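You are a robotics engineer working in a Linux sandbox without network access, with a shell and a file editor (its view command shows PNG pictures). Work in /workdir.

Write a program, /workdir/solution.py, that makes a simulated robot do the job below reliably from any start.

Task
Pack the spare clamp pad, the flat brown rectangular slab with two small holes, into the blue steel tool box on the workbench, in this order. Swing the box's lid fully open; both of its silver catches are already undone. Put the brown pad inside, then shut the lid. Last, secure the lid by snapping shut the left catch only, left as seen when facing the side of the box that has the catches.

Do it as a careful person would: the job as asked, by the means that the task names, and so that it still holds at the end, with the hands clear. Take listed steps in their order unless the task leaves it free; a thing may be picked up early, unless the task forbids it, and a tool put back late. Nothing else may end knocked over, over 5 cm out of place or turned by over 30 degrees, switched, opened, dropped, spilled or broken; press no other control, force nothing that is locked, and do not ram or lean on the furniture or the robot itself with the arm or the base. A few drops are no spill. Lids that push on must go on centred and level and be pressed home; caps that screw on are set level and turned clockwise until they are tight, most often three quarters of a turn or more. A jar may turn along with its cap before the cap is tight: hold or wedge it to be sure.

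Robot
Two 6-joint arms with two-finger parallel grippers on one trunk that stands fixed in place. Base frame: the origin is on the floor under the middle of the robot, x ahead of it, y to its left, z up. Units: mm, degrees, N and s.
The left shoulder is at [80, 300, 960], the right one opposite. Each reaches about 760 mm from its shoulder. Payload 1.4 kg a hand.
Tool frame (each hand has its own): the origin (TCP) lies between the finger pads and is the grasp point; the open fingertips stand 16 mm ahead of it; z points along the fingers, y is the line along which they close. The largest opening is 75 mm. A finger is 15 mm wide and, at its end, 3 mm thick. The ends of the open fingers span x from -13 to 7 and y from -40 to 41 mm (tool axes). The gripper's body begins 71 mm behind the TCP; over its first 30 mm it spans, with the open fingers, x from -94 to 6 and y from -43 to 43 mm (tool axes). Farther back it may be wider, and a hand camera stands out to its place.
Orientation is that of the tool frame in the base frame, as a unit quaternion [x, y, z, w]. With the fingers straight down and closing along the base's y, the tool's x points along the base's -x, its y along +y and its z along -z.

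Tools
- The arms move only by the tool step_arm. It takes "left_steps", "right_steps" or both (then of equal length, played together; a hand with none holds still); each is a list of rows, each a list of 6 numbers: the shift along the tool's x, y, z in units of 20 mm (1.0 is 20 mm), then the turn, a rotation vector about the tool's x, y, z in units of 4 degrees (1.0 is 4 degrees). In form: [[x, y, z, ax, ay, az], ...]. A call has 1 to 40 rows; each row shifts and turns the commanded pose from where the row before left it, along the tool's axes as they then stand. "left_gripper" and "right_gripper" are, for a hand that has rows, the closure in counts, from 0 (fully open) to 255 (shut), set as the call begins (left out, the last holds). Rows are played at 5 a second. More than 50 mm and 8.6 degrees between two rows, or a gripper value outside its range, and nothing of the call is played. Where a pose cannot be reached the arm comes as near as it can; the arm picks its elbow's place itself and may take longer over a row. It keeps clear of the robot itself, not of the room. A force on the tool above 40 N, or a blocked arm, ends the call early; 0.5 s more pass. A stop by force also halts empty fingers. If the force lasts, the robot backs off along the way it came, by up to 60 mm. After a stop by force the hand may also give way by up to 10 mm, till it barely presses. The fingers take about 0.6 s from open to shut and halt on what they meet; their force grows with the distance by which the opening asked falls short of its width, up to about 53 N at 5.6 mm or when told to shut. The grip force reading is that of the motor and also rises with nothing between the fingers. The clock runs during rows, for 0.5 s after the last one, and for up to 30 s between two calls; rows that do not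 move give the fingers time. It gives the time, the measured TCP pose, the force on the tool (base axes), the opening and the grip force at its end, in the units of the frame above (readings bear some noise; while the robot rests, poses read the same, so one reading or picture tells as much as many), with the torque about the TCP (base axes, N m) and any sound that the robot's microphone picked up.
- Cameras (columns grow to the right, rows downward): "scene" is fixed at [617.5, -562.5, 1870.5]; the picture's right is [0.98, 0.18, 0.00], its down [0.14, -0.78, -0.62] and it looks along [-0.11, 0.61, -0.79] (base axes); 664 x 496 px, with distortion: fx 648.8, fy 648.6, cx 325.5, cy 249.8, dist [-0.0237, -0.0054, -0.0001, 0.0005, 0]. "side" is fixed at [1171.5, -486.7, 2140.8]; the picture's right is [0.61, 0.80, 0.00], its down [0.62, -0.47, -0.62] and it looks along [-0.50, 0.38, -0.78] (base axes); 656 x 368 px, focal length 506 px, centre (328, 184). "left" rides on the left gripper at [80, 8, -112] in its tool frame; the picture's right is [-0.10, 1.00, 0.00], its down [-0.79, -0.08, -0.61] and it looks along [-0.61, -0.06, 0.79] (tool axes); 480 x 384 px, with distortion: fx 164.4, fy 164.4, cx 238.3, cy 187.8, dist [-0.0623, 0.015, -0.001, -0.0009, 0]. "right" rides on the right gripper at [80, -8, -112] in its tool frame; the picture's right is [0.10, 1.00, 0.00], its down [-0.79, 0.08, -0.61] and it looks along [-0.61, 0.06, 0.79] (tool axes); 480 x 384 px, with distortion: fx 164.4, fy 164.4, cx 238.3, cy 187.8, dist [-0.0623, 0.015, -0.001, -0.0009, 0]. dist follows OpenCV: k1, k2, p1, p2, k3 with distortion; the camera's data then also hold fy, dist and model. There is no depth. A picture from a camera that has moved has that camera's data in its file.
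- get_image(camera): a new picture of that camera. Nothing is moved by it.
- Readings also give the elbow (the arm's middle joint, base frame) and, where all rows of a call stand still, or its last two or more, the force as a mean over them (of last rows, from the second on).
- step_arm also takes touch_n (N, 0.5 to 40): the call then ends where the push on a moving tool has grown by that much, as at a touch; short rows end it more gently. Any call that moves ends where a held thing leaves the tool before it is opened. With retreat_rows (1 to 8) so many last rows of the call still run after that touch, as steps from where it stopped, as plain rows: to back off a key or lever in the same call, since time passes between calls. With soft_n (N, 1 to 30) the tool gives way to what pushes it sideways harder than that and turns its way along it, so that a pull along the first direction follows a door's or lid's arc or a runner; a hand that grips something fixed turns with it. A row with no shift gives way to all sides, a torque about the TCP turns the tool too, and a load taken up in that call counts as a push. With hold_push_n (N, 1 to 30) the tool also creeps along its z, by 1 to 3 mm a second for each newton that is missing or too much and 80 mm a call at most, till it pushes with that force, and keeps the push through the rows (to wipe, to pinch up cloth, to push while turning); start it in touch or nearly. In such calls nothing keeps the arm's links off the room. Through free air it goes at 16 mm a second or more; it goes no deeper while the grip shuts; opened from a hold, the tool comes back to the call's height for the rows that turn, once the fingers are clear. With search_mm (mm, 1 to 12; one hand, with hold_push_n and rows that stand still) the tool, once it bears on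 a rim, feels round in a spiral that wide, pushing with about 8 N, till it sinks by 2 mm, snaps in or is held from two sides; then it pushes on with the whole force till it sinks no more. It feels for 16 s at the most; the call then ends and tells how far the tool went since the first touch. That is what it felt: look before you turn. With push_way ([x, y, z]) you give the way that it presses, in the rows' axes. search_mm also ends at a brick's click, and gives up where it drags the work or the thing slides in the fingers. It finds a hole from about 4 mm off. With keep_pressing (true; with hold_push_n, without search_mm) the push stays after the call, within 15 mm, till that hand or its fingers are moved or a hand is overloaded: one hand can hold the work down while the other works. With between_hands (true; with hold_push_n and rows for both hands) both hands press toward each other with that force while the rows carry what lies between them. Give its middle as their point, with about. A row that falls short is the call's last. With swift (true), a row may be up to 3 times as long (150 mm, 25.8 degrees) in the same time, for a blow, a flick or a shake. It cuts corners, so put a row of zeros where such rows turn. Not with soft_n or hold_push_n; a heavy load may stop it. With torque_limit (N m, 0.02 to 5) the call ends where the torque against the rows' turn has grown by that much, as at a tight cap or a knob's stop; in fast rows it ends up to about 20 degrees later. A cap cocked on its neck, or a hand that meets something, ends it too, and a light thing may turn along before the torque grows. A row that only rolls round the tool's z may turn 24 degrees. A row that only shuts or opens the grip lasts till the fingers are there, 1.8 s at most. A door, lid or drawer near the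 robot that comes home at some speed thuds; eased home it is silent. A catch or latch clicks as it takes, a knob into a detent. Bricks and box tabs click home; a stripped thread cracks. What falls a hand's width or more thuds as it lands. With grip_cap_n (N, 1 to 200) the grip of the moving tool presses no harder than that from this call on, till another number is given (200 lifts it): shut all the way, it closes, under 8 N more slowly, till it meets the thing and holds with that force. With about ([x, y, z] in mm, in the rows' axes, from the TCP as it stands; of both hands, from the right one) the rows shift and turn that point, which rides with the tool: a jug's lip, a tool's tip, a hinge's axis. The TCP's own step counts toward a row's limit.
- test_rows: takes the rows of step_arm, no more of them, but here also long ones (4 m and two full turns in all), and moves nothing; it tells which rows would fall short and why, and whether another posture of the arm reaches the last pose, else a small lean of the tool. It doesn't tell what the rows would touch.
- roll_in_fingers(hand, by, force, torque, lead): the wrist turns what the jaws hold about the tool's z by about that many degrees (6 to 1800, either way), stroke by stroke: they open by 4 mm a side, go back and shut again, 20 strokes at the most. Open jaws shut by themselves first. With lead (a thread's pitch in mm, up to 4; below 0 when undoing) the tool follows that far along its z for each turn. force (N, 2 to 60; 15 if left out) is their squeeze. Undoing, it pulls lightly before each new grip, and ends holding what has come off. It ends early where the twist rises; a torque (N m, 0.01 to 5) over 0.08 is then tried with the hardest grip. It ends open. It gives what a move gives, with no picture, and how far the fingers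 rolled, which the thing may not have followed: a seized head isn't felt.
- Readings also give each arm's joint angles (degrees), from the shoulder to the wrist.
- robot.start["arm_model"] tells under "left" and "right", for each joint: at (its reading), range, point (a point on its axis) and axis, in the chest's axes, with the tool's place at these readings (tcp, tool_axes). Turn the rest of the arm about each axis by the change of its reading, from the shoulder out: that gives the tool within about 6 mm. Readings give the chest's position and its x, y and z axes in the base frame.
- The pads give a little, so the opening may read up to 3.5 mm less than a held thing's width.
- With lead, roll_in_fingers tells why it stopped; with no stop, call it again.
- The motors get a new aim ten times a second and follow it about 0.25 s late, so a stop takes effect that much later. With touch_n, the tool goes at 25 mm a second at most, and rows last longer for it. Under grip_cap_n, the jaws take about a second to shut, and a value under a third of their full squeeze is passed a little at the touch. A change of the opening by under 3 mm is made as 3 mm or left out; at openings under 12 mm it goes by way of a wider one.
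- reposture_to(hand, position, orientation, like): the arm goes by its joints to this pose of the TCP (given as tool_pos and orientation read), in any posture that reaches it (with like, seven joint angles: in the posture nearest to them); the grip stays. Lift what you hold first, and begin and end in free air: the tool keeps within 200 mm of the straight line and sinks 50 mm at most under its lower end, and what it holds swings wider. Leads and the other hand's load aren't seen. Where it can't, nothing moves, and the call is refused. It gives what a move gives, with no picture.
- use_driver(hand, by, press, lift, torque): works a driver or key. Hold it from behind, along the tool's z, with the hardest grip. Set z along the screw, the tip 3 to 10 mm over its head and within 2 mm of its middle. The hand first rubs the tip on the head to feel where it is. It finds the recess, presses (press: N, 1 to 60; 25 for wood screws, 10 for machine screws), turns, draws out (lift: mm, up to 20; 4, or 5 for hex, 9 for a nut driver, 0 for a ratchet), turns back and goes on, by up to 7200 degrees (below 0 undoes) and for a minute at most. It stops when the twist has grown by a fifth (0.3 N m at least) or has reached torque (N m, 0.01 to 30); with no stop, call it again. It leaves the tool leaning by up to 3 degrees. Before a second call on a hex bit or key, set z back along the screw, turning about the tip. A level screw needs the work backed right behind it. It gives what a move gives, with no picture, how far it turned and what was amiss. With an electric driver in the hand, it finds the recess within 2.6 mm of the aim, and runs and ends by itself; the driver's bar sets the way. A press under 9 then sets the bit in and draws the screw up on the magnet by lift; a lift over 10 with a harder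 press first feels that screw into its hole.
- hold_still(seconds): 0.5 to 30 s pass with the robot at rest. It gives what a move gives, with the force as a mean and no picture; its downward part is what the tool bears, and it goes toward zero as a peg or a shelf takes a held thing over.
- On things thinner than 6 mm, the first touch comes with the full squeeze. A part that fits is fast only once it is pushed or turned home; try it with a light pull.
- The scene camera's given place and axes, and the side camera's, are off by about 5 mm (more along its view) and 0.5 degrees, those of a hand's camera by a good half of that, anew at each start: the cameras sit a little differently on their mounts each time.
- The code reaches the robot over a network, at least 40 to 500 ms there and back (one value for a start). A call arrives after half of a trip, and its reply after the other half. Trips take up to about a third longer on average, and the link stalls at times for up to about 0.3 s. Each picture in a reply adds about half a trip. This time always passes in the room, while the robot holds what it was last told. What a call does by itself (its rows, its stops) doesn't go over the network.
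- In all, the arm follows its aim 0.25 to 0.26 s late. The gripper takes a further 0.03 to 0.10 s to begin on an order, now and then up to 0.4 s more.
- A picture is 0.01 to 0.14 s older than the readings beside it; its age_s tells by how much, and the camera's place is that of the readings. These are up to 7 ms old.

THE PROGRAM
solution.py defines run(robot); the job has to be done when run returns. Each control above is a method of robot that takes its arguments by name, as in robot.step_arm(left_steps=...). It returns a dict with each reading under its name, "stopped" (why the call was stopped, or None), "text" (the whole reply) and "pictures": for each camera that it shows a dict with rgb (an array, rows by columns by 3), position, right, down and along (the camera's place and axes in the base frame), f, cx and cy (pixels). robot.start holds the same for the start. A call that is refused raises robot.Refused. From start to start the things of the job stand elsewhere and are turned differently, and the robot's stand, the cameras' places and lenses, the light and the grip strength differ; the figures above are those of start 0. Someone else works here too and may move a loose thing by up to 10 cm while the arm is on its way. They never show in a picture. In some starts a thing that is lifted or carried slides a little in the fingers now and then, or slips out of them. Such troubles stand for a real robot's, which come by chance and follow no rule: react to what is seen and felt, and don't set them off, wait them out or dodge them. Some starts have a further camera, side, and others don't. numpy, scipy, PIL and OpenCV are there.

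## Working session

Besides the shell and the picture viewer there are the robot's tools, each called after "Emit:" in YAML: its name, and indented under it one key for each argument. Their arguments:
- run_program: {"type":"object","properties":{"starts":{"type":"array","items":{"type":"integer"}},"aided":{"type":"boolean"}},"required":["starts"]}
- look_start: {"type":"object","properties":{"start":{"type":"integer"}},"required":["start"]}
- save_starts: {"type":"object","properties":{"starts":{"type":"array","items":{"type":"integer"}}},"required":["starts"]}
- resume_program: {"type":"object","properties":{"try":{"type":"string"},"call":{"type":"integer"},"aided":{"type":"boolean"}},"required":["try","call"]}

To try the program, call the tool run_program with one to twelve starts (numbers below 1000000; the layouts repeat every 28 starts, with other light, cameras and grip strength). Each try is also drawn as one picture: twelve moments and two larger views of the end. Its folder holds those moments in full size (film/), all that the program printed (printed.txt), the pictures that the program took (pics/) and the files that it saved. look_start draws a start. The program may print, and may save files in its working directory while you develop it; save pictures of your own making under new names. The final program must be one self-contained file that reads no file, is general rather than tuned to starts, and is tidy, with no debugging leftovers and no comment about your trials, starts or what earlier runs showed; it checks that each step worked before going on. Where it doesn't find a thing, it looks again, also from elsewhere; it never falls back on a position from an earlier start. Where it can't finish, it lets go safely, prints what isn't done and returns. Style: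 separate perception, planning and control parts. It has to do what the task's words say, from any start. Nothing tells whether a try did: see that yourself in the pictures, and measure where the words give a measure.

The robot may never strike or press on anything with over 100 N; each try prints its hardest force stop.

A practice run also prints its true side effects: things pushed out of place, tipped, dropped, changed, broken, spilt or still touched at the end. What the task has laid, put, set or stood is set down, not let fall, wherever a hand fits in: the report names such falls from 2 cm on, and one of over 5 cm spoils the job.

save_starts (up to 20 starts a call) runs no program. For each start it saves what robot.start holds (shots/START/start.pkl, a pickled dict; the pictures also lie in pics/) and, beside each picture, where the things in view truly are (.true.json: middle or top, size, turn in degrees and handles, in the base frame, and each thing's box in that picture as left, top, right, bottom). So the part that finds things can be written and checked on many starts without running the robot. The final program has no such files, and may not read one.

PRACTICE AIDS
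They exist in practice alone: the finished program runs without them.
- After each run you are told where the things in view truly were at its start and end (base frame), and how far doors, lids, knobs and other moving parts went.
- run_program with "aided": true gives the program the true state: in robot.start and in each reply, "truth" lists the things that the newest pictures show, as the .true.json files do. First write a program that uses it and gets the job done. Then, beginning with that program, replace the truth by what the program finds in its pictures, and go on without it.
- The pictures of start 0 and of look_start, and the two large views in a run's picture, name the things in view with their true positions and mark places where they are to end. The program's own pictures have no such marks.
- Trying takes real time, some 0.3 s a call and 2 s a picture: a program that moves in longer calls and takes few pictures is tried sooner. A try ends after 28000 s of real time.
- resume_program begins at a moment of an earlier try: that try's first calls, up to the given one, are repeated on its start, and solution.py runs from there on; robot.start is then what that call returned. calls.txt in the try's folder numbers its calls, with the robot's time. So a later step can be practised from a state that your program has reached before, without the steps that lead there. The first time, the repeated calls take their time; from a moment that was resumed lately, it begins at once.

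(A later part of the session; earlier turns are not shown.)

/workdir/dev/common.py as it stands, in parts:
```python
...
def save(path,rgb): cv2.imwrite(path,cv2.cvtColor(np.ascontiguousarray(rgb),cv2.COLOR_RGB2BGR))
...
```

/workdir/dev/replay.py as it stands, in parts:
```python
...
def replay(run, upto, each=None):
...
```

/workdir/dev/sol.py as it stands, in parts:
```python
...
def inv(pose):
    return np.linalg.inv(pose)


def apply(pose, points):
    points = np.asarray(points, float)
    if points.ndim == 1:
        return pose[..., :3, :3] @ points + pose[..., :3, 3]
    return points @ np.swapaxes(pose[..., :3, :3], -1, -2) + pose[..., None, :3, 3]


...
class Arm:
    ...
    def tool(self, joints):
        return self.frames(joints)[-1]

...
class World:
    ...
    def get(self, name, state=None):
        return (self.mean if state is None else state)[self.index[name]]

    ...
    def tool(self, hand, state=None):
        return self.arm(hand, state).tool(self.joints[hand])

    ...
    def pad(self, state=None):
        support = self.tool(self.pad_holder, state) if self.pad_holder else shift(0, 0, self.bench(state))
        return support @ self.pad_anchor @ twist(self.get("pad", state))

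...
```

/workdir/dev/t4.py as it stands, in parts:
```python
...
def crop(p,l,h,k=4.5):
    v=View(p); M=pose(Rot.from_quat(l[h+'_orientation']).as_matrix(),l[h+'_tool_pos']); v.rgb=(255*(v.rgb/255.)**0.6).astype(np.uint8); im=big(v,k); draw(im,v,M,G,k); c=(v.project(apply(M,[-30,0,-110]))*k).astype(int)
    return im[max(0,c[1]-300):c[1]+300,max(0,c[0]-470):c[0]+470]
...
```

Emit:
resume_program:
  try: "032_start924022"
  call: 83
  aided: true

```text
start 924022: the program ran to its end; ended at 200 s after 3 calls; force stops 0; side effects: spare pad is still touched; spare clamp pad was let fall 2 cm into its place; picture: runs/034_start924022/film.png
truly, at the start (base frame, mm): tool box lid middle [655.0, 38.0, 1051.0], turned to -0.0 degrees (shut 0.0, open 100.0); spare clamp pad middle [526.0, -224.0, 909.0], turned 34.0 degrees; tool box middle [655.0, 41.0, 962.0], turned 0.0 degrees; tool box left catch middle [514.0, -65.0, 984.0], turned to 80.0 degrees (shut 0.0, open 80.0); washer middle [540.0, -360.0, 901.0], turned -90.0 degrees; washer middle [540.0, -395.0, 901.0], turned -90.0 degrees; washer middle [575.0, -360.0, 901.0], turned -90.0 degrees; washer middle [540.0, -430.0, 901.0], turned -90.0 degrees; right workbench drawer middle [648.0, -249.0, 778.0], slid to 0.0 (shut 0.0, open 415.0); marker pen middle [670.0, 400.0, 909.0], turned -82.0 degrees; left workbench drawer middle [648.0, 409.0, 778.0], slid to 0.0 (shut 0.0, open 415.0); bolt middle [720.0, -360.0, 909.0], turned -98.0 degrees; bolt middle [752.0, -360.0, 909.0], turned -92.0 degrees; sponge middle [780.0, 280.0, 916.0]; measuring jug middle [700.0, -520.0, 972.0], turned 110.0 degrees; bolt middle [784.0, -360.0, 909.0], turned -86.0 degrees
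truly, at the end (base frame, mm): tool box lid middle [655.0, 184.0, 1120.0], turned to 100.0 degrees (shut 0.0, open 100.0); spare clamp pad middle [505.0, -184.0, 909.0], turned -46.0 degrees; tool box middle [655.0, 41.0, 962.0], turned 0.0 degrees; tool box left catch middle [514.0, -65.0, 984.0], turned to 80.0 degrees (shut 0.0, open 80.0); washer middle [540.0, -360.0, 901.0], turned -90.0 degrees; washer middle [575.0, -360.0, 901.0], turned -90.0 degrees; right workbench drawer middle [648.0, -249.0, 778.0], slid to 0.0 (shut 0.0, open 415.0); washer middle [540.0, -395.0, 901.0], turned -90.0 degrees; washer middle [575.0, -395.0, 901.0], turned -90.0 degrees; washer middle [540.0, -430.0, 901.0], turned -90.0 degrees; bolt middle [720.0, -360.0, 909.0], turned -98.0 degrees; bolt middle [752.0, -360.0, 909.0], turned -92.0 degrees; tool box right catch middle [796.0, -65.0, 984.0], turned to 80.0 degrees (shut 0.0, open 80.0); bolt middle [784.0, -360.0, 909.0], turned -86.0 degrees; bolt middle [816.0, -360.0, 909.0], turned -80.0 degrees; measuring jug middle [700.0, -520.0, 972.0], turned 110.0 degrees
truly, parts that move: tool box lid turns from 0 (shut) to 100 (open) degrees: -0 at the start, -0 to 100 on the way, 100 at the end; tool box left catch turns from 0 (shut) to 80 (open) degrees: 80 at the start, 80 to 80 on the way, 80 at the end; right workbench drawer slides from 0 (shut) to 415 (open) mm: 0 at the start, 0 to 0 on the way, 0 at the end; left workbench drawer slides from 0 (shut) to 415 (open) mm: 0 at the start, 0 to 0 on the way, 0 at the end; tool box right catch turns from 0 (shut) to 80 (open) degrees: 80 at the start, 80 to 80 on the way, 80 at the end
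None [487.9, -170.2, 926.5] [0.341, 0.846, -0.18, 0.369] 61.4 54.9
[{'centre': [505.0, -184.0, 909.0], 'yaw': -46.0, 'tilt': 0}]
```

Emit:
resume_program:
  try: "032_start924022"
  call: 69
  aided: true

```text
start 924022: the program ran to its end; ended at 164 s after 3 calls; force stops 0; side effects: spare pad is still touched; picture: runs/035_start924022/film.png
truly, at the start (base frame, mm): tool box lid middle [655.0, 38.0, 1051.0], turned to -0.0 degrees (shut 0.0, open 100.0); spare clamp pad middle [526.0, -224.0, 909.0], turned 34.0 degrees; tool box middle [655.0, 41.0, 962.0], turned 0.0 degrees; tool box left catch middle [514.0, -65.0, 984.0], turned to 80.0 degrees (shut 0.0, open 80.0); washer middle [540.0, -360.0, 901.0], turned -90.0 degrees; washer middle [540.0, -395.0, 901.0], turned -90.0 degrees; washer middle [575.0, -360.0, 901.0], turned -90.0 degrees; washer middle [540.0, -430.0, 901.0], turned -90.0 degrees; right workbench drawer middle [648.0, -249.0, 778.0], slid to 0.0 (shut 0.0, open 415.0); marker pen middle [670.0, 400.0, 909.0], turned -82.0 degrees; left workbench drawer middle [648.0, 409.0, 778.0], slid to 0.0 (shut 0.0, open 415.0); bolt middle [720.0, -360.0, 909.0], turned -98.0 degrees; bolt middle [752.0, -360.0, 909.0], turned -92.0 degrees; sponge middle [780.0, 280.0, 916.0]; measuring jug middle [700.0, -520.0, 972.0], turned 110.0 degrees; bolt middle [784.0, -360.0, 909.0], turned -86.0 degrees
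truly, at the end (base frame, mm): tool box lid middle [655.0, 184.0, 1120.0], turned to 100.0 degrees (shut 0.0, open 100.0); spare clamp pad middle [510.0, -191.0, 909.0], turned -44.0 degrees; tool box middle [655.0, 41.0, 962.0], turned 0.0 degrees; tool box left catch middle [514.0, -65.0, 984.0], turned to 80.0 degrees (shut 0.0, open 80.0); washer middle [540.0, -360.0, 901.0], turned -90.0 degrees; washer middle [575.0, -360.0, 901.0], turned -90.0 degrees; right workbench drawer middle [648.0, -249.0, 778.0], slid to 0.0 (shut 0.0, open 415.0); washer middle [540.0, -395.0, 901.0], turned -90.0 degrees; washer middle [575.0, -395.0, 901.0], turned -90.0 degrees; washer middle [540.0, -430.0, 901.0], turned -90.0 degrees; bolt middle [720.0, -360.0, 909.0], turned -98.0 degrees; bolt middle [752.0, -360.0, 909.0], turned -92.0 degrees; tool box right catch middle [796.0, -65.0, 984.0], turned to 80.0 degrees (shut 0.0, open 80.0); bolt middle [784.0, -360.0, 909.0], turned -86.0 degrees; bolt middle [816.0, -360.0, 909.0], turned -80.0 degrees; measuring jug middle [700.0, -520.0, 972.0], turned 110.0 degrees
truly, parts that move: tool box lid turns from 0 (shut) to 100 (open) degrees: -0 at the start, -0 to 100 on the way, 100 at the end; tool box left catch turns from 0 (shut) to 80 (open) degrees: 80 at the start, 80 to 80 on the way, 80 at the end; right workbench drawer slides from 0 (shut) to 415 (open) mm: 0 at the start, 0 to 0 on the way, 0 at the end; left workbench drawer slides from 0 (shut) to 415 (open) mm: 0 at the start, 0 to 0 on the way, 0 at the end; tool box right catch turns from 0 (shut) to 80 (open) degrees: 80 at the start, 80 to 80 on the way, 80 at the end
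None [491.2, -180.0, 925.7] [0.326, 0.852, -0.175, 0.371] 61.8 54.9
[{'centre': [510.0, -191.0, 909.0], 'yaw': -44.0, 'tilt': 0}]
```

Emit:
resume_program:
  try: "032_start924022"
  call: 125
  aided: true

```text
start 924022: the program ran to its end; ended at 291 s after 3 calls; force stops 0; side effects: spare pad is still touched; picture: runs/036_start924022/film.png
truly, at the start (base frame, mm): tool box lid middle [655.0, 38.0, 1051.0], turned to -0.0 degrees (shut 0.0, open 100.0); spare clamp pad middle [526.0, -224.0, 909.0], turned 34.0 degrees; tool box middle [655.0, 41.0, 962.0], turned 0.0 degrees; tool box left catch middle [514.0, -65.0, 984.0], turned to 80.0 degrees (shut 0.0, open 80.0); washer middle [540.0, -360.0, 901.0], turned -90.0 degrees; washer middle [540.0, -395.0, 901.0], turned -90.0 degrees; washer middle [575.0, -360.0, 901.0], turned -90.0 degrees; washer middle [540.0, -430.0, 901.0], turned -90.0 degrees; right workbench drawer middle [648.0, -249.0, 778.0], slid to 0.0 (shut 0.0, open 415.0); marker pen middle [670.0, 400.0, 909.0], turned -82.0 degrees; left workbench drawer middle [648.0, 409.0, 778.0], slid to 0.0 (shut 0.0, open 415.0); bolt middle [720.0, -360.0, 909.0], turned -98.0 degrees; bolt middle [752.0, -360.0, 909.0], turned -92.0 degrees; sponge middle [780.0, 280.0, 916.0]; measuring jug middle [700.0, -520.0, 972.0], turned 110.0 degrees; bolt middle [784.0, -360.0, 909.0], turned -86.0 degrees
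truly, at the end (base frame, mm): tool box lid middle [655.0, 184.0, 1120.0], turned to 100.0 degrees (shut 0.0, open 100.0); spare clamp pad middle [513.0, -193.0, 909.0], turned -44.0 degrees; tool box middle [655.0, 41.0, 962.0], turned 0.0 degrees; tool box left catch middle [514.0, -65.0, 984.0], turned to 80.0 degrees (shut 0.0, open 80.0); washer middle [540.0, -360.0, 901.0], turned -90.0 degrees; washer middle [575.0, -360.0, 901.0], turned -90.0 degrees; right workbench drawer middle [648.0, -249.0, 778.0], slid to 0.0 (shut 0.0, open 415.0); washer middle [540.0, -395.0, 901.0], turned -90.0 degrees; washer middle [575.0, -395.0, 901.0], turned -90.0 degrees; washer middle [540.0, -430.0, 901.0], turned -90.0 degrees; bolt middle [720.0, -360.0, 909.0], turned -98.0 degrees; bolt middle [752.0, -360.0, 909.0], turned -92.0 degrees; tool box right catch middle [796.0, -65.0, 984.0], turned to 80.0 degrees (shut 0.0, open 80.0); bolt middle [784.0, -360.0, 909.0], turned -86.0 degrees; bolt middle [816.0, -360.0, 909.0], turned -80.0 degrees; measuring jug middle [700.0, -520.0, 972.0], turned 110.0 degrees
truly, parts that move: tool box lid turns from 0 (shut) to 100 (open) degrees: -0 at the start, -0 to 100 on the way, 100 at the end; tool box left catch turns from 0 (shut) to 80 (open) degrees: 80 at the start, 80 to 80 on the way, 80 at the end; right workbench drawer slides from 0 (shut) to 415 (open) mm: 0 at the start, 0 to 0 on the way, 0 at the end; left workbench drawer slides from 0 (shut) to 415 (open) mm: 0 at the start, 0 to 0 on the way, 0 at the end; tool box right catch turns from 0 (shut) to 80 (open) degrees: 80 at the start, 80 to 80 on the way, 80 at the end
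None [491.7, -179.4, 922.3] [0.329, 0.852, -0.174, 0.367] 61.8 54.9
[{'centre': [513.0, -193.0, 909.0], 'yaw': -44.0, 'tilt': 0}]
```

```bash
cd /workdir && cp dev/final_c.py solution.py && md5sum solution.py && ls runs/03[4-6]*/pics
```

```text
41c5c6f445111743dfc0bfc303394883  solution.py
runs/034_start924022/pics:
109_left.json
109_left.png
110_scene.json
110_scene.png
111_right.json
111_right.png

runs/035_start924022/pics:
091_left.json
091_left.png
092_scene.json
092_scene.png
093_right.json
093_right.png

runs/036_start924022/pics:
159_left.json
159_left.png
160_scene.json
160_scene.png
161_right.json
161_right.png
```

```bash
cd /workdir && python - <<'EOF'
from PIL import Image
ps=['035_start924022/pics/091_left','034_start924022/pics/109_left','036_start924022/pics/159_left','035_start924022/pics/093_right','034_start924022/pics/111_right','036_start924022/pics/161_right']
W=Image.new('RGB',(3*540,2*400))
for i,n in enumerate(ps):
    im=Image.open('runs/'+n+'.png').convert('RGB')
    im=im.crop((160,110,320,228)) if i<3 else im.crop((240,40,480,220))
    im=im.point(lambda v:int(255*(v/255)**0.6))
    W.paste(im.resize((540,400),Image.LANCZOS),((i%3)*540,(i//3)*400))
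W.save('/tmp/g924022.png')
EOF
grep -n "def \|^class " solution.py | sed -n 60,175p
```

```text
477:    def restore(self, snapshot):
480:    def place_pad(self, pose, holder=None, spread=None):
486:    def arm(self, hand, state=None):
489:    def tool(self, hand, state=None):
492:    def camera(self, view, state=None):
498:    def bench(self, state=None):
501:    def box(self, state=None):
504:    def box_is_propped(self):
507:    def lid_angle(self, state=None):
510:    def lid(self, state=None):
513:    def pad(self, state=None):
517:    def load(self, hand):
520:    def balls(self, hand):
523:    def catch_blocks(self):
528:    def unobstructed(self, eye, points):
537:    def hide_arms(self, view):
555:    def _to_camera(self, view, part, state):
560:    def _curves(self, view, part, to_camera):
580:    def _match(self, view, part, reach):
604:    def _misses(self, view, matches, state):
608:    def fit(self, view, parts, reach=8, needed=0.5):
645:    def best_of(self, trial, options):
662:def best_overlap(eye, rays, evidence, candidates):
671:def deep_blue(view):
677:def pixel_grid(view, low, high, step):
685:def find_box(world, view, tilt):
715:def calibrate_hand(world, view, reach):
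723:def catches_in_front(world, view):
738:def find_box_either_way(world, view, tilt):
740:    def trial(yaw):
748:def measure_lid(world, view):
762:def refit_box(world, views, reach):
767:    def trial(come_down):
777:def track_box(world, view):
779:    def trial(tilt):
788:def measure_catch(world, view, box):
809:def wood(colour):
814:class ClutterMap:
819:    def __init__(self):
822:    def add(self, world, view):
830:    def share_under(self, pads):
838:def pad_evidence(view, pixels, seen, in_box):
854:def find_pad(world, view, centre, span, height=0.0):
896:def other(hand):
900:def rest_posture(hand):
904:def above(arm, tools, degrees=5.0):
909:def bench_edge(world):
914:class Room:
917:    def __init__(self, world, hand, opening=None, load=None, lid_angle=None, touching=(), without=()):
935:    def gaps(self, joints):
947:    def cost(self, tools, tip_room=0.0):
959:    def _rate_routes(self, corners):
970:    def route(self, start, goal):
990:def way_out(world, hand):
1007:def cheapest(options, cost):
1011:def viewpoint(world, hand, target, distance, bearing, elevation):
1023:def plan_tab_lift(world, hand):
1034:def under_tab(world, orientation, angle, away=0.0):
1040:def plan_lid_hold(world, hand):
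1053:def plan_catch_push(world, hand):
1064:def behind_catch(world, orientation, angle, away=0.0):
1081:def pad_grasp(pitch, along):
1091:def heading(pose):
1095:def squared_up(load):
1103:def in_box(world, pad):
1107:def laid_flat(world, pad):
1113:def gap_under(world, pad):
1118:def pad_overlap(world, pads):
1125:def pad_is_pinned(world):
1130:def plan_stowing(world, hand, load):
1138:    def rate(options, checked):
1161:class PadPlanner:
1168:    def __init__(self, world, clutter):
1176:    def _reach_costs(self, hand, opening, tools):
1183:    def _final_costs(self, pads):
1186:    def _grasp_costs(self, hand, pads):
1192:    def _spots(self):
1199:    def _distances(a, b):
1204:    def next_move(self):
1219:        def remoteness(pads):
1234:    def _pushes(self, pad):
1251:    def _nudges(self, pad, remoteness):
1272:def pushing_tools(hand, tracks):
1300:class Setback(Exception):
1304:def rows_through(tools):
1308:def eased(length):
1315:class Rig:
1318:    def __init__(self, robot):
1326:    def _note(self, reply):
1335:    def push(self, hand):
1341:    def look(self, camera):
1346:    def _step(self, hand, rows, opening=None, **options):
1355:    def grip(self, hand, opening, **options):
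1358:    def follow(self, hand, path, pace=30.0, bearing=False, **options):
1386:    def glide(self, hand, tools, pace=12.0, load=0.0, **options):
1397:    def settle(self, hand, tool, tolerance=2.0):
1405:    def push_to(self, hand, tool, stride=20.0, most_force=12.0):
1414:    def relax(self, hand):
1418:    def angle_reached(self, hand, tool_at):
1423:    def swing(self, hand, tool_at, goal, stride, load=0.0, most_force=14.0):
1444:    def go_to_posture(self, hand, posture, opening=None):
1454:    def go_to(self, hand, tool, opening=None):
1457:    def rest(self, hand):
1461:    def rest_hands(self):
1466:    def back_off(self, hand):
1472:    def back_off_hands(self):
1476:    def rise(self, hand):
1490:class Lookout:
1493:    def __init__(self, rig):
1496:    def fixed_views(self):
1500:    def hand_views(self, hand, target, elevations, distance=330):
1508:    def all_views(self, *targets, elevations=(50, 30)):
1517:    def confirm_box(self, hand, reach=16):
1523:    def survey(self):
1531:        def weigh(trial):
1563:    def check_lid(self):
```

View /tmp/g924022.png

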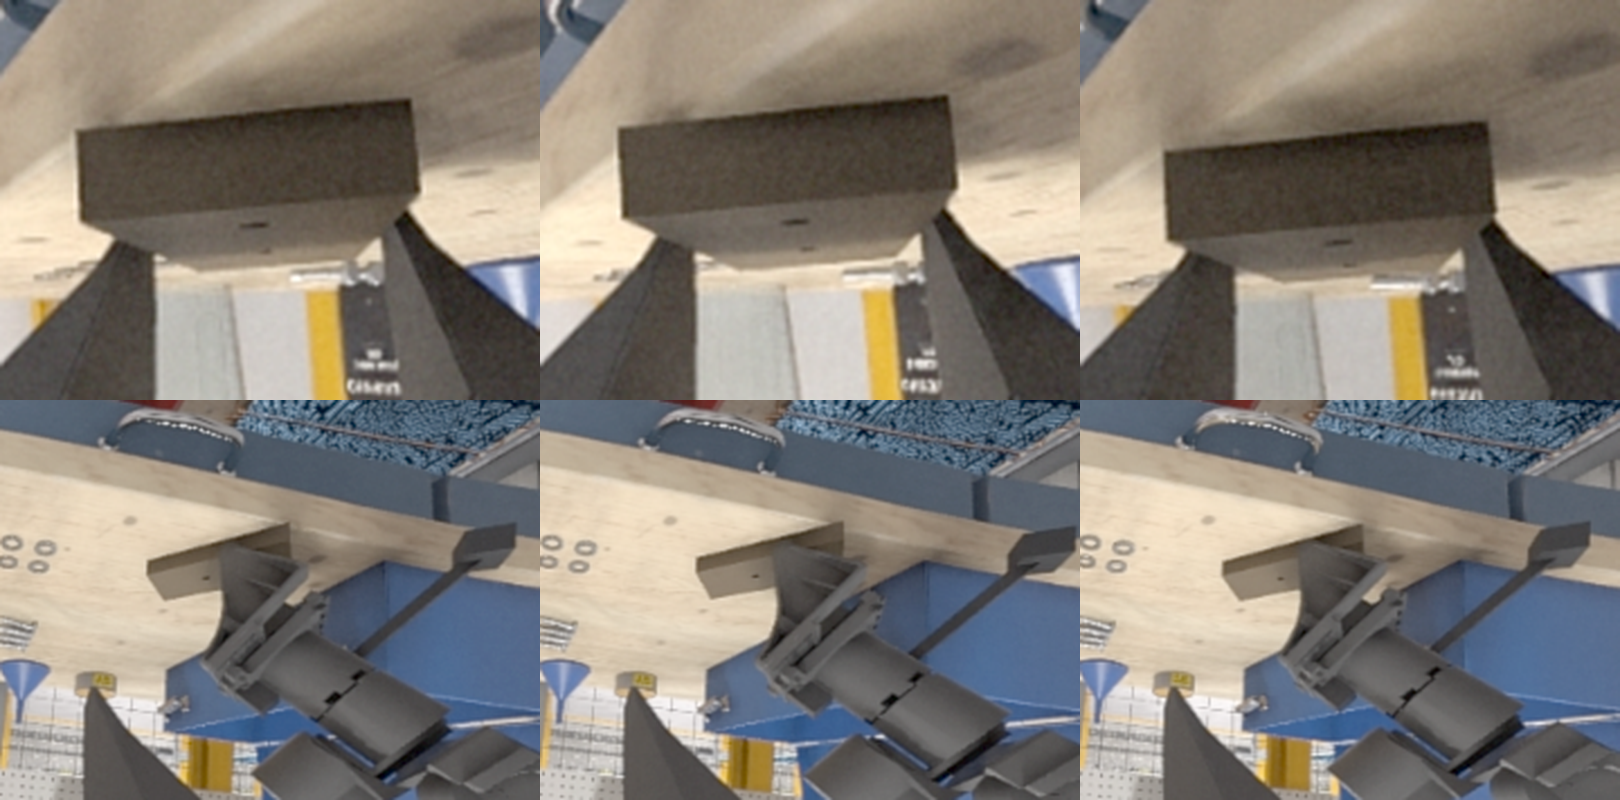

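```bash
cd /workdir && sed -n 900,958p solution.py; sed -n 1072,1235p solution.py; grep -n "DEBUG" src/e_job.py; grep -n "^PAD\|^FINGERTIP\|^FRICTION\|^JOINT_ST" solution.py; ls -d runs/*/log.pkl | wc -l
```

```text
def rest_posture(hand):
    return Arm(hand).joints(shift(340, 400 * SIDES[hand], 1100) @ aim(0, 50))


def above(arm, tools, degrees=5.0):
    """The tools raised almost straight up by leaning the arm back at its shoulder."""
    return arm.tool(arm.joints(tools) - [0, degrees, 0, 0, 0, 0])


def bench_edge(world):
    """The bench is known to reach at least as near to the robot as the box that stands on it."""
    return BODY.at(world.box()).corners()[:, X].min()


class Room:
    """The obstacles round one arm as the belief has them; the fingers may meet those named in touching."""

    def __init__(self, world, hand, opening=None, load=None, lid_angle=None, touching=(), without=()):
        self.arm = world.arm(hand)
        self.opening = world.opening[hand] if opening is None else opening
        self.load = world.load(hand) if load is None else load
        self.touching, self.edge = touching, bench_edge(world)
        lid_angle = world.lid_angle() if lid_angle is None else lid_angle
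        box, bench = world.box(), shift(0, 0, world.bench())
        elbow, _, wrist, tool = world.arm(other(hand)).frames(world.joints[other(hand)])
        parts = {
            "bench": [BENCH.at(bench)],
            "body": [wall.at(box) for wall in WALLS] if lid_angle > 60 else [BODY.at(box)],
            "lid": [part.at(lid_frame(box, lid_angle)) for part in [LID, TAB, HANDLE] + STUDS],
            "catches": world.catch_blocks() + [UNDER_CATCH.at(box), UNDER_CATCH.at(box @ MIRROR)],
            "pad": [PAD.at(world.pad())] if world.pad_anchor is not None and self.load is None else [],
            "trunk": TRUNK,
            "other arm": [GRIPPER.at(tool), HAND_CAMERA.at(tool), WRIST.at(wrist), FOREARM_BLOCK.at(elbow)]}
        self.parts = {name: blocks for name, blocks in parts.items() if name not in without}

    def gaps(self, joints):
        """For each posture, the room round the fingers and their load, and round the rest of the arm."""
        centres, radii = arm_balls(self.arm, joints, self.opening, self.load)
        number = np.arange(len(radii))
        front = (number < FINGER_COUNT) | (number >= len(radii) - (0 if self.load is None else len(PAD_BALLS)))
        gaps = np.full(centres.shape[:-1], 200.0)
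        for name, blocks in self.parts.items():
            sizes = np.where(front & (name in self.touching), -200, radii)
            for block in blocks:
                gaps = np.minimum(gaps, block.distance(centres.reshape(-1, 3)).reshape(gaps.shape) - sizes)
        return gaps[..., front].min(-1), gaps[..., radii > 10].min(-1)

    def cost(self, tools, tip_room=0.0):
        """How cramped each option is, given as a row of tool poses; infinite where it can't be done."""
        joints = self.arm.joints(tools)
        slack = joint_slack(joints).min(-1)
        cost = np.full(len(tools), np.inf)
        for chosen in np.array_split(np.flatnonzero(slack > JOINT_MARGIN), 1 + tools[..., 0, 0].size // 2000):
            if len(chosen):
                tips, arm = (gap.min(-1) for gap in self.gaps(joints[chosen]))
                cramped = 2 * ramp(arm, 25, 5) ** 2 + ramp(slack[chosen], 15, JOINT_MARGIN) ** 2
                cost[chosen] = np.where((tips > tip_room) & (arm > 5), cramped, np.inf)
        return cost

# ======================================================================================

HALF_TURN = turn(Z, 180)
GENTLE_STOW = 13.0

# tool is given in the pad's frame. goal is a pad pose to relay it to, or the tool poses of a nudge in its frame.
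Move = collections.namedtuple("Move", "kind hand tool goal")


def pad_grasp(pitch, along):
    """The tool in the pad's frame: fingers across its width, their tips just above what it lies on."""
    tools = aim(0, pitch)
    return shift(along, 0, PAD.low[Z] + 2.5 - apply(tools, FINGER_END)[..., Z].min(-1)) @ tools


GRASP_PITCH, GRASP_ALONG = combinations((43, 50, 60, 75, 90, 105, 116), (-42, -22, 0, 22, 40))
GRASPS = pad_grasp(GRASP_PITCH, GRASP_ALONG)


def heading(pose):
    return np.degrees(np.arctan2(pose[Y, X], pose[X, X]))


def squared_up(load):
    """The pad's pose in the tool frame once the closing fingers have centred it."""
    along = load[:3, X] * [1, 0, 1] / norm(load[:3, X] * [1, 0, 1])
    across = np.array([0, np.sign(load[Y, Y]), 0])
    return make_pose(Rotation.from_matrix(np.column_stack([along, across, np.cross(along, across)])),
                     load[:3, 3] * [1, 0, 1])


def in_box(world, pad):
    return INSIDE.at(world.box()).distance(pad[:3, 3]) == 0


def laid_flat(world, pad):
    """The pose that the pad takes when it is let go just above the bench or the box's floor."""
    height = world.bench() + PAD.high[Z] + FLOOR_HEIGHT * in_box(world, pad)
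    return shift(*pad[:2, 3], height) @ turn(Z, heading(pad))


def gap_under(world, pad):
    """How far the pad's lowest corner is above the bench or the box's floor."""
    return PAD.at(pad).corners()[:, Z].min() - apply(laid_flat(world, pad), PAD.low)[Z]


def pad_overlap(world, pads):
    """How far the pad reaches under the box; negative where it lies clear of it."""
    corners = apply(inv(world.box()) @ pads, PAD.corners())
    return np.minimum.reduce([corners[..., Y].max(-1) - BODY.low[Y], BODY.high[Y] - corners[..., Y].min(-1),
                              corners[..., X].max(-1) - BODY.low[X], BODY.high[X] - corners[..., X].min(-1)])


def pad_is_pinned(world):
    """Whether the box's front is propped up on the pad."""
    return world.box_is_propped() and pad_overlap(world, world.pad()) > -5


def plan_stowing(world, hand, load):
    """The tool pose for laying the held pad on the box's floor as flat as the arm allows, and its cost.

    The cost is how far the pad's middle then has left to sink, plus penalties for a cramped arm.
    """
    room, random = Room(world, hand, FULL_OPENING, load, without=["other arm", "trunk"]), np.random.default_rng(0)
    low, high = np.array([-150, -50, -180, -35, -35]), np.array([150, 50, 180, 35, 35])

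    def rate(options, checked):
        x, y, yaw, pitch, roll = options.T
        pads = turn(Z, yaw) @ turn(Y, pitch) @ turn(X, roll)
        extent = np.abs(pads[:, :3, :3]) @ PAD.high
        tools = world.box() @ shift(x, y, FLOOR_HEIGHT + extent[:, Z]) @ pads @ inv(load)
        joints = room.arm.joints(tools)
        wall_gap = (INSIDE.high[:2] - np.abs(options[:, :2]) - extent[:, :2]).min(1)
        cost = (extent[:, Z] - PAD.high[Z] + 6 * np.maximum(0, 5 - joint_slack(joints))
                + 0.08 * np.maximum(0, 20 - wall_gap) ** 2)
        best = np.argsort(cost)[:checked]
        tips, arm = room.gaps(joints[best])
        cost = cost[best] + 5 * np.maximum(0, -tips) + 0.03 * np.maximum(0, 22 - arm) ** 2 + 5 * np.maximum(0, 7 - arm)
        return options[best[np.argsort(cost)]], tools[best[cost.argmin()]], cost.min()

    options = random.uniform(low, high, (20000, 5))
    options[:, 3:] *= random.uniform(0, 1, (len(options), 1))
    options, tool, cost = rate(options, 1000)
    for spread in 0.8 ** np.arange(10):
        children = np.repeat(options[:20], 12, 0) + spread * random.normal(0, (12, 8, 10, 5, 5), (20 * 12, 5))
        options, tool, cost = rate(np.vstack([options[:20], np.clip(children, low, high)]), 200)
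    return tool, cost


class PadPlanner:
    """Chooses the next move that brings the pad nearer to lying in the box.

    Only a low, outstretched grasp reaches the box's floor, and often only with one of the hands.
    So the pad may first have to be relaid where that hand can take it, or nudged till any hand can.
    """

    def __init__(self, world, clutter):
        self.world, self.clutter, self.failed_tools = world, clutter, []
        costs = {hand: np.full(len(GRASPS), np.inf) for hand in SIDES}
        for hand, grasp in itertools.product(SIDES, np.flatnonzero(GRASP_PITCH <= 50)):
            costs[hand][grasp] = plan_stowing(world, hand, inv(GRASPS[grasp]))[1]
        self.allowed_cost = max(GENTLE_STOW, min(cost.min() for cost in costs.values()) + 5)
        self.stow_costs = {hand: np.where(cost < self.allowed_cost, cost / 3, np.inf) for hand, cost in costs.items()}

    def _reach_costs(self, hand, opening, tools):
        """The cost of each row of tool poses; one that begins where a hand has failed to get is a last resort."""
        cost = Room(self.world, hand, opening, without=["pad", "other arm"]).cost(tools)
        for failed in self.failed_tools:
            cost += 10 * (norm(GRIPPER.at(tools[:, 0]).corners() - GRIPPER.at(failed).corners()).max(-1) < 25)
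        return cost

    def _final_costs(self, pads):
        return np.min([(self._grasp_costs(hand, pads) + self.stow_costs[hand]).min((-1, -2)) for hand in SIDES], 0)

    def _grasp_costs(self, hand, pads):
        """The cost of each grasp (last axis) on a pad at each pose, as given and turned end for end."""
        tools = np.stack([pads, pads @ HALF_TURN], -3)[..., None, :, :] @ GRASPS
        cost = self._reach_costs(hand, FULL_OPENING, tools.reshape(-1, 1, 4, 4))
        return cost.reshape(tools.shape[:-2]) + (GRASP_ALONG / 45) ** 2

    def _spots(self):
        """Poses in front of the box at which the pad could lie."""
        x, y, yaw = combinations(np.arange(-145, 146, 22), np.arange(-335, -150, 25), np.arange(-90, 90, 15))
        spots = box_pose(*self.world.get("box")[:3], 0, self.world.bench()) @ shift(x, y, PAD.high[Z]) @ turn(Z, yaw)
        return spots[(pad_overlap(self.world, spots) < -30) & (spots[:, X, 3] < bench_edge(self.world) + 160)]

    @staticmethod
    def _distances(a, b):
        """How far apart each pad pose of a is from each of b, counting the travel of its ends."""
        aligned = np.abs(a[:, :3, X] @ b[:, :3, X].T).clip(0, 1)
        return norm(a[:, None, :3, 3] - b[None, :, :3, 3]) + 2 * np.degrees(np.arccos(aligned))

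    def next_move(self):
        """A move of the kind "stow", "relay" or "nudge", or None."""
        pad = self.world.pad()
        either_way = np.array([np.eye(4), HALF_TURN])[:, None] @ GRASPS
        here = {hand: self._grasp_costs(hand, pad) for hand in SIDES}
        hand = min(SIDES, key=lambda name: (here[name] + self.stow_costs[name]).min())
        grasp = cheapest(either_way.reshape(-1, 4, 4), (here[hand] + self.stow_costs[hand]).ravel())
        if grasp is not None:
            return Move("stow", hand, grasp, None)
        spots = self._spots()
        crowding = 12 * self.clutter.share_under(spots)
        finals = self._final_costs(spots) + crowding
        if not np.isfinite(finals).any():
            return None

        def remoteness(pads):
            return (self._distances(pads, spots) / 100 + finals).min(1)

        nearer = np.isfinite(finals) | (remoteness(spots) < remoteness(pad[None]) - 0.2)
        worth = np.minimum(finals, 6 + crowding + remoteness(spots)) + self._distances(pad[None], spots)[0] / 300
        moves = []
        for hand in (name for name in SIDES if np.isfinite(here[name]).any()):
            cost = here[hand][:, None, None] + self._grasp_costs(hand, spots[nearer]) + worth[nearer, None, None]
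            way, spot, way_there, grasp = np.unravel_index(cost.argmin(), cost.shape)
            if np.isfinite(cost.min()):
                goal = spots[nearer][spot] @ turn(Z, 180 * (way + way_there))
                moves.append((cost.min(), Move("relay", hand, either_way[way, grasp], goal)))
        moves = moves or self._nudges(pad, remoteness)
        return min(moves, key=lambda move: move[0])[1] if moves else None

    def _pushes(self, pad):
        """Frames on the pad's sides with x pointing in, each with the pad's poses while it is pushed there.
55:            trace("scores", *scores.values())  # DEBUG
275:            trace("MOVE", move.kind, move.hand, move.tool, "pad", world.pad())  # DEBUG
373:        trace("release", gap_under(world, world.pad()), rig.push(hand))  # DEBUG
400:        trace("stowing", cost, inv(world.box()) @ tool @ world.load(hand))  # DEBUG
451:                trace("SETBACK", setback)  # DEBUG
465:            trace("STEP", name)  # DEBUG
162:PAD = Block((-60, -31, -9), (60, 31, 9))
163:PAD_WIDTH = 62.0
191:JOINT_STIFFNESS = np.array([80, 80, 80, 18, 30, 15]) * 1e3  # N mm per radian
278:PAD_BALLS = np.array([(x, y, 0, 10) for x in np.linspace(-53, 53, 7) for y in (-24, -8, 8, 24)
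1003:FINGERTIP = shift(0, 0, 13)
1297:FRICTION_LAG = np.array([0.25, 0.33, 0.42, 0.35, 0.33, 0.13])
63
```

```bash
cd /workdir && cat dev/replay.py; sed -n 14,215p solution.py
```

```text
# replay(RUN, upto): runs that run's solution.py against its log; returns module and the Rig at call upto
import pickle, importlib.util, sys, cv2, numpy as np, os, gc
class Stop(BaseException): pass
def replay(run, upto, each=None):
    L=pickle.load(open(f'/workdir/runs/{run}/log.pkl','rb'))
    pics=sorted(f for f in os.listdir(f'/workdir/runs/{run}/pics') if f.endswith('.png') and not f.startswith('000'))
    it=iter(pics)
    for i,(n,k,o) in enumerate(L):
        for c,p in o['pictures'].items():
            f=f'000_{c}.png' if i==0 else next(it); assert c in f,(i,c,f)
            p['rgb']=cv2.imread(f'/workdir/runs/{run}/pics/{f}')[:,:,::-1].copy()
    spec=importlib.util.spec_from_file_location('S',f'/workdir/runs/{run}/solution.py'); S=importlib.util.module_from_spec(spec); spec.loader.exec_module(S)
    rigs=[]; R0=S.Rig
    class Rig(R0):
        def __init__(s,r): rigs.append(s); super().__init__(r)
    S.Rig=Rig
    class Fake:
        start=L[0][2]; i=0
        class Refused(Exception): pass
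        def __getattr__(s,n):
            def g(**k):
                if each: each(s.i,S,rigs[0],L)
                if s.i>=upto: raise Stop
                s.i+=1; assert L[s.i][0]==n,(s.i,n); return L[s.i][2]
            return g
    try: S._run(Fake())
    except Stop: pass
    return S,rigs[0],L
def nearest(S,w,hand,n=4):
    room=S.Room(w,hand); c,r=S.arm_balls(room.arm,w.joints[hand],room.opening,room.load)
    names=['finger']*S.FINGER_COUNT+['hand']*len(S.HAND_BALLS)+['wrist']*len(S.WRIST_BALLS)+['forearm']*len(S.FOREARM_BALLS)+['pad']*99
    out=[]
    for g in dict.fromkeys(names[:len(r)]):
        idx=np.array([i for i in range(len(r)) if names[i]==g])
        out.append(min((round((b.distance(c[idx])-r[idx]).min(),1),g,int((b.distance(c[idx])-r[idx]).argmin()),k,j) for k,bs in room.parts.items() for j,b in enumerate(bs)))
    return [(float(a),)+tuple(b) for a,*b in out]
if __name__=='__main__':
    run,hand,a,b=sys.argv[1],sys.argv[2],int(sys.argv[3]),int(sys.argv[4])
    def each(i,S,rig,L):
        if i>=a: print(i,S._fmt(S.inv(rig.world.box())@rig.world.tool(hand)),*[' '.join(map(str,x))+';' for x in nearest(S,rig.world,hand)])
    replay(run,b,each)
# Models: frames
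# ======================================================================================

X, Y, Z = 0, 1, 2


def turn(axis, degrees):
    angle = np.radians(degrees)
    i, j = (axis + 1) % 3, (axis + 2) % 3
    pose = np.zeros(np.shape(angle) + (4, 4))
    pose[..., axis, axis] = pose[..., 3, 3] = 1
    pose[..., i, i] = pose[..., j, j] = np.cos(angle)
    pose[..., j, i] = np.sin(angle)
    pose[..., i, j] = -np.sin(angle)
    return pose


def shift(x, y, z):
    offset = np.stack(np.broadcast_arrays(x, y, z), -1)
    pose = np.zeros(offset.shape[:-1] + (4, 4)) + np.eye(4)
    pose[..., :3, 3] = offset
    return pose


def make_pose(rotation, position):
    pose = shift(*position)
    pose[:3, :3] = rotation.as_matrix()
    return pose


def twist(vector):
    """The pose for a shift and a rotation vector."""
    return make_pose(Rotation.from_rotvec(vector[3:], degrees=True), vector[:3])


def untwist(pose):
    return np.r_[pose[:3, 3], Rotation.from_matrix(pose[:3, :3]).as_rotvec(degrees=True)]


def inv(pose):
    return np.linalg.inv(pose)


def apply(pose, points):
    points = np.asarray(points, float)
    if points.ndim == 1:
        return pose[..., :3, :3] @ points + pose[..., :3, 3]
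    return points @ np.swapaxes(pose[..., :3, :3], -1, -2) + pose[..., None, :3, 3]


def norm(vectors):
    return np.sqrt(np.square(vectors).sum(-1))


def separation(a, b):
    """How far apart two poses are, a degree counting as a millimetre."""
    way = untwist(inv(a) @ b)
    return max(norm(way[:3]), norm(way[3:]))


def ramp(value, low, high):
    return np.clip((value - low) / (high - low), 0, 1)


def combinations(*axes):
    """One flat array per axis that together list every combination of the values."""
    return [a.ravel() for a in np.meshgrid(*axes, indexing="ij")]


def line(start, end, mm=8.0, degrees=3.0):
    """Poses along the straight way from start (left out) to end."""
    way = untwist(inv(start) @ end)
    count = int(np.ceil(max(norm(way[:3]) / mm, norm(way[3:]) / degrees, 1)))
    return np.array([start @ twist(way * (i + 1) / count) for i in range(count)])


def aim(yaw, pitch, roll=0.0):
    """Fingers toward yaw and pitched below the horizon; at roll 0 the camera hangs underneath."""
    return turn(Z, yaw) @ turn(Y, 90 + np.asarray(pitch)) @ turn(Z, roll)


class Block:
    """A cuboid given by two opposite corners in a frame."""

    def __init__(self, low, high, pose=np.eye(4)):
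        self.low, self.high, self.pose = np.array(low, float), np.array(high, float), pose

    def at(self, pose):
        return Block(self.low, self.high, pose @ self.pose)

    def grown(self, margin):
        return Block(self.low - margin, self.high + margin, self.pose)

    def corners(self):
        return apply(self.pose, list(itertools.product(*zip(self.low, self.high))))

    def distance(self, points):
        local = apply(inv(self.pose), points)
        return norm(local - np.clip(local, self.low, self.high))

    def entry(self, eye, rays):
        """The multiple of each ray at which it enters the block; infinite for a miss."""
        origin = apply(inv(self.pose), eye)
        along = rays @ self.pose[:3, :3] + 1e-12
        a, b = (self.low - origin) / along, (self.high - origin) / along
        first, last = np.minimum(a, b).max(-1), np.maximum(a, b).min(-1)
        return np.where((first < last) & (first > 0), first, np.inf)

    def edges(self):
        """Each edge's two ends and the normals of its two faces, in the block's frame."""
        bounds = np.array([self.low, self.high])
        for axis, i, j in itertools.product(range(3), range(2), range(2)):
            u, v = (axis + 1) % 3, (axis + 2) % 3
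            ends = bounds.copy()
            ends[:, u], ends[:, v] = bounds[i, u], bounds[j, v]
            yield ends, np.eye(3)[[u, v]] * [[2 * i - 1], [2 * j - 1]]


# ======================================================================================
# Models: the things
# ======================================================================================

BENCH_HEIGHT = 900.0
BENCH = Block((330, -1500, -400), (1500, 1500, 0))

# Box frame: origin in the middle of the bottom, y from the catches to the hinge, z up.
# Facing the catches, x runs to the right. The lid's parts are given as they lie when it is shut.
BODY = Block((-190, -95, 0), (190, 95, 125))
LID = Block((-190, -95, 125), (190, 95, 155))
SHUT_BOX = Block(BODY.low, LID.high)
FLOOR_HEIGHT = 3.0
INSIDE = Block((-187, -92, FLOOR_HEIGHT), (187, 92, 125))
WALLS = [Block((-190, -95, 0), (190, -92, 125)), Block((-190, 92, 0), (190, 95, 125)),
         Block((-190, -95, 0), (-187, 95, 125)), Block((187, -95, 0), (190, 95, 125))]
TAB = Block((-35, -117, 140), (35, -95, 146))
HANDLE = Block((-67, -9, 155), (67, 9, 189))
STUDS = [Block((x - 4, -110, 131), (x + 4, -95, 141)) for x in (-110, 110)]
HINGE = shift(0, 98, 124)
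LID_OPEN = 100.0

# Catch frame: origin at the pivot; the lever points along z and stands upright when it is shut.
CATCH_PIVOT = shift(-110, -95, 89)
CATCH_FIN = Block((-17, -26, 8), (-7, -3, 60))
CATCH_PARTS = [CATCH_FIN, Block((-14, -10, -7), (8, 0, 7)), Block((-8, -10, 52), (8, -3, 60))]
CATCH_OPEN = 80.0
UNDER_CATCH = Block((-176, -125, 0), (-115, -95, 80))  # box frame; a hand can't come down into this space
MIRROR = np.diag([-1.0, 1, 1, 1])

PAD = Block((-60, -31, -9), (60, 31, 9))
PAD_WIDTH = 62.0
PROPPED_TILT = np.degrees(PAD.high[Z] / BODY.high[Y])  # of a box whose front rests on the pad


def box_pose(x, y, yaw, tilt, bench):
    """The box rests on its rear edge; its front may be propped up."""
    rear = shift(0, BODY.high[Y], 0)
    return shift(x, y, bench) @ turn(Z, yaw) @ rear @ turn(X, -tilt) @ inv(rear)


def lid_frame(box, angle):
    return box @ HINGE @ turn(X, -np.asarray(angle)) @ inv(HINGE)


def catch_frame(box, angle):
    """Frame of the left catch; give box @ MIRROR for the right one."""
    return box @ CATCH_PIVOT @ turn(Y, -np.asarray(angle))


# ======================================================================================
# Models: the arms
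# ======================================================================================

SIDES = {"left": 1, "right": -1}
UPPER_ARM, FOREARM, FOREARM_BEND, WRIST_LINK = 264.0, 252.3, 13.76, 74.0
WRIST_TO_TCP = shift(43.8, 0, 166.5)
JOINT_LOW = np.array([-100.0, -70, 28, -84, 14, -113])
JOINT_HIGH = np.array([100.0, 110, 165, 84, 166, 113])
JOINT_STIFFNESS = np.array([80, 80, 80, 18, 30, 15]) * 1e3  # N mm per radian
FULL_OPENING = 75.0
TRUNK = [Block((-150, -420, 0), (130, 420, 975)), Block((-100, -60, 0), (60, 60, 2000))]
GRIPPER, HAND_CAMERA = Block((-100, -50, -100), (10, 50, 16)), Block((0, -28, -141), (107, 28, -101))
WRIST, FOREARM_BLOCK = Block((-102, -44, -80), (40, 44, 70)), Block((-97, -45, -48), (45, 45, FOREARM + 40))

# Finger outline in the tool frame as rows of (x, distance from the gripping face, z).
FINGER_BACK = np.array([(7.4, 1.9, 13), (7.9, 3.3, 4), (7.9, 4.8, -5), (8.0, 6.4, -14),
                        (8.4, 9.5, -23), (8.4, 13.2, -32), (8.4, 17.0, -41), (8.6, 20.5, -50)])
FINGER_BLADE = np.array([(-6.8, -0.3, 11), (-14.8, -0.4, 2), (-22.1, -0.3, -8), (-31.4, 0.3, -18)])
FINGER_END = np.array([(7.4, 0, 14.0), (-3, 0, 15.0), (-7, 0, 12.0)])
SHUT_FINGERTIPS = np.vstack([FINGER_END, FINGER_BLADE, FINGER_BACK, FINGER_BACK * [1, -1, 1]])


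def shoulder(hand):
    return shift(60, 300 * SIDES[hand], 960)


def camera_mount(hand):
    s = SIDES[hand]
    axes = [[-0.0978 * s, -0.787, -0.6091], [0.9952, -0.0773 * s, -0.0599 * s], [0, -0.612, 0.7908]]
    return make_pose(Rotation.from_matrix(axes), (80, 8 * s, -112))


class Arm:
```

```bash
cd /workdir && ls -d runs/*/log.pkl | cut -d/ -f2 | cut -c1-3 | uniq -c | tr '\n' ' '; nproc; cat > dev/t24.py <<'EOF'
# grip depth at each grasp of the logged tries, and whether the pad was lost afterwards
import sys, glob, os, io, contextlib, numpy as np
os.environ['OMP_NUM_THREADS']='1'
sys.path.insert(0,'/workdir/dev')
from replay import replay
from multiprocessing import Pool
def one(run):
    out=[]; st={}
    def tips(S,w,hand):
        t=S.inv(w.pad())@w.tool(hand)
        return [round(float(S.apply(t,S.FINGER_END+[0,s*31,0])[:,2].min()+9),1) for s in (-1,1)], round(float(t[0,3]*np.sign(t[0,2] if abs(t[0,2])>.1 else -t[0,0]))), round(float(np.degrees(np.arcsin(-t[2,2]))))
    def each(i,S,rig,L):
        w=rig.world
        if w.pad_holder and not st.get('h'):
            st['h']=w.pad_holder; st['i']=i; st['rec']=[run,i,w.pad_holder,tips(S,w,w.pad_holder)]; out.append(st['rec'])
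        elif st.get('h'):
            if w.pad_holder and L[i][0]=='get_image' and L[min(i+1,len(L)-1)][0]!='get_image': st['rec'].append(tips(S,w,st['h'])[0::2])
            if 'left the tool' in str(L[i][2].get('stopped')) or (w.pad_holder and w.opening[st['h']]<50): st['rec'].append('LOST+%d'%(i-st['i']))
            if not w.pad_holder: st['h']=None
    try:
        with contextlib.redirect_stdout(io.StringIO()): replay(run,10**6,each)
    except BaseException as e: out.append([run,'ERR',repr(e)[:40]])
    return out
runs=sorted(os.path.basename(os.path.dirname(p)) for a in sys.argv[1:] for p in glob.glob(f'/workdir/runs/{a}*/log.pkl'))
with Pool(min(8,os.cpu_count())) as p:
    for o in p.imap(one,runs):
        for r in o: print(*[str(x).replace(' ','') for x in (r[:5]+r[5:][-2:])],flush=True)
EOF
OMP_NUM_THREADS=1 OPENBLAS_NUM_THREADS=1 timeout 560 python dev/t24.py 017 018 019 020 024 025 026 028 029
```

```text
      1 003       3 004       1 005       1 006       2 007       2 008       1 009       1 010       4 011       1 012       1 013       3 014       1 015       3 016       6 017       6 018       8 019       6 020       1 024       1 025       5 026       1 028       4 029 2
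017_start59 47 right ([1.9,1.9],41,43) ([1.3,1.3],43) ([1.2,1.3],43)
017_start61 45 right ([2.0,2.0],39,43) ([1.2,1.1],43) ([1.9,2.0],45)
017_start64 48 right ([3.1,3.1],-1,50) LOST+1
017_start64 64 right ([1.0,1.0],1,50) ([1.6,1.3],50)
017_start64 83 left ([5.0,5.0],-21,50) ([5.2,5.2],50) ([5.2,5.3],50)
017_start65 43 right ([3.6,3.6],0,50) ([3.2,2.9],50)
017_start65 65 left ([1.5,1.5],-41,43) ([2.5,2.7],39) ([1.2,1.3],43)
017_start66 43 right ([0.9,0.9],-1,43) ([0.8,0.7],43) ([0.8,0.7],43)
017_start66 74 right ([1.2,1.2],2,43) ([0.9,0.9],43) ([1.0,1.0],43)
017_start72 44 right ([4.3,4.3],1,43) ([3.5,3.6],43) ([3.5,3.7],43)
018_start66 43 right ([1.0,1.0],23,43) ([0.9,0.7],43) ([0.9,0.9],43) ([0.9,0.9],43)
018_start67 49 right ([2.8,2.8],1,43) ([2.6,2.3],43) ([2.6,2.4],43) ([2.6,2.4],43)
018_start68 44 right ([4.0,4.0],-1,43) ([5.4,5.5],41) ([4.2,4.0],43) ([4.2,4.0],43)
018_start69 41 right ([2.0,2.0],0,50) ([1.4,1.4],50) ([1.2,1.1],50) ([1.2,1.2],50)
018_start69 58 left ([1.5,1.5],1,50) ([1.6,1.8],50) ([1.4,1.5],50) ([1.6,1.8],50)
018_start70 45 right ([2.3,2.3],-1,43) ([3.4,3.2],41) ([0.9,0.7],41) ([-1.0,-1.1],41)
018_start71 45 right ([1.3,1.3],-1,43) ([0.7,0.8],43) ([4.4,4.6],40) ([4.4,4.6],40)
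019_start57 63 left ([2.3,2.3],1,43) ([2.0,2.3],43) ([1.9,2.3],43) ([2.0,2.2],43)
019_start62 50 right ([2.3,2.3],-43,43)
019_start62 67 right ([2.7,2.7],22,43) ([2.9,2.7],43) ([3.7,3.1],46) ([3.7,3.1],46)
019_start73 46 right ([1.8,1.8],23,43) ([1.9,1.6],43) ([2.2,2.3],46) ([2.2,2.3],46)
019_start74 46 right ([3.4,3.4],1,50) ([3.5,3.7],50) ([3.5,3.7],50)
019_start74 66 left ([0.7,0.7],0,43) ([1.2,1.3],43) ([1.2,1.3],43) ([1.1,1.3],43)
019_start77 53 right ([4.0,4.0],0,50) ([4.6,4.7],50) ([4.7,4.7],50)
019_start77 69 left ([1.1,1.1],-1,43) ([0.9,1.0],43) ([4.9,4.8],44) ([10.4,10.3],44)
019_start79 52 right ([1.7,1.7],22,50) ([0.4,0.4],51) ([1.0,1.0],50)
019_start79 71 left ([1.7,1.7],0,50) ([1.4,1.5],50) ([1.4,1.5],50) ([1.4,1.3],50)
019_start82 43 right ([2.4,2.4],1,43) ([1.4,1.7],43) ([1.6,1.9],43) ([1.6,2.0],43)
020_start108 78 right ([3.9,3.9],-21,43)
020_start108 112 right ([1.5,1.5],0,43) ([2.0,2.2],43) ([2.2,2.5],43) ([2.1,2.3],43)
020_start118 51 right ([2.0,2.0],-42,43)
020_start118 77 right ([2.0,2.0],22,43) ([1.4,1.5],43) ([1.8,1.4],43) ([1.7,1.4],43)
020_start136 80 right ([1.8,1.8],-42,43)
020_start136 112 right ([1.2,1.2],1,43) ([1.2,0.9],43) ([1.2,1.0],43) ([1.2,1.0],43)
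020_start80 82 right ([1.9,1.9],-42,43)
020_start80 114 right ([3.0,3.0],-1,43) ([3.2,3.2],43) ([3.4,3.6],43) ([3.2,3.5],43)
020_start88 49 left ([0.8,0.8],-21,50) ([0.7,0.8],50) ([-3.4,-2.8],51) ([0.5,0.7],50)
020_start90 48 right ([1.0,1.0],-43,43)
020_start90 77 right ([1.6,1.6],22,43) ([0.8,0.9],43) ([-2.6,-2.5],39) ([-2.5,-2.4],37)
024_start308004 53 left ([2.2,2.2],-22,50) ([1.8,1.8],50) ([1.8,1.6],50) ([2.7,2.7],51)
025_start308004 68 left ([0.6,0.6],-21,43) ([0.6,0.4],43) ([0.6,0.5],43) ([0.7,0.5],43)
026_start364004 54 left ([1.8,1.8],-22,50) ([1.3,1.4],50) ([1.2,1.2],50) ([1.3,1.3],50)
026_start392001 62 left ([2.3,2.3],0,43) ([4.1,4.2],45) ([4.2,4.2],45) ([4.2,4.1],45)
026_start420025 47 right ([3.2,3.2],-20,50) ([2.6,2.5],50) ([2.7,2.4],50)
026_start420025 65 left ([1.3,1.3],-21,43) ([0.9,0.9],43) ([4.9,5.0],37) ([4.9,5.0],37)
026_start448026 43 right ([3.0,3.0],1,43) ([5.1,5.2],46) ([5.0,5.2],47) ([5.2,5.2],47)
026_start476004 56 left ([1.0,1.0],-1,43) ([0.8,1.6],43) ([12.3,12.3],47) ([12.5,12.4],47)
029_start616001 64 left ([2.1,2.1],1,50) ([2.3,1.8],50) ([1.8,1.2],50) ([2.1,1.5],50)
029_start840001 68 left ([2.7,2.7],0,50) ([2.4,2.5],50) ([2.3,2.4],50) ([2.7,2.7],51)
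029_start840009 42 right ([1.9,1.9],40,43) ([0.9,1.2],43) ([1.1,1.0],43) ([1.1,1.0],43)
029_start840024 82 right ([4.9,4.9],-42,43)
029_start840024 115 right ([1.1,1.1],0,43) ([0.9,0.9],43) ([2.9,3.1],45) ([2.8,3.0],45)
```

```bash
cd /workdir && cmp solution.py runs/032_start924026/solution.py && cmp solution.py runs/030_start868001/solution.py && echo "solution.py is the file that was tried" && tail -3 solution.py
```

```text
solution.py is the file that was tried

def run(robot):
    Job(robot).carry_out()
```

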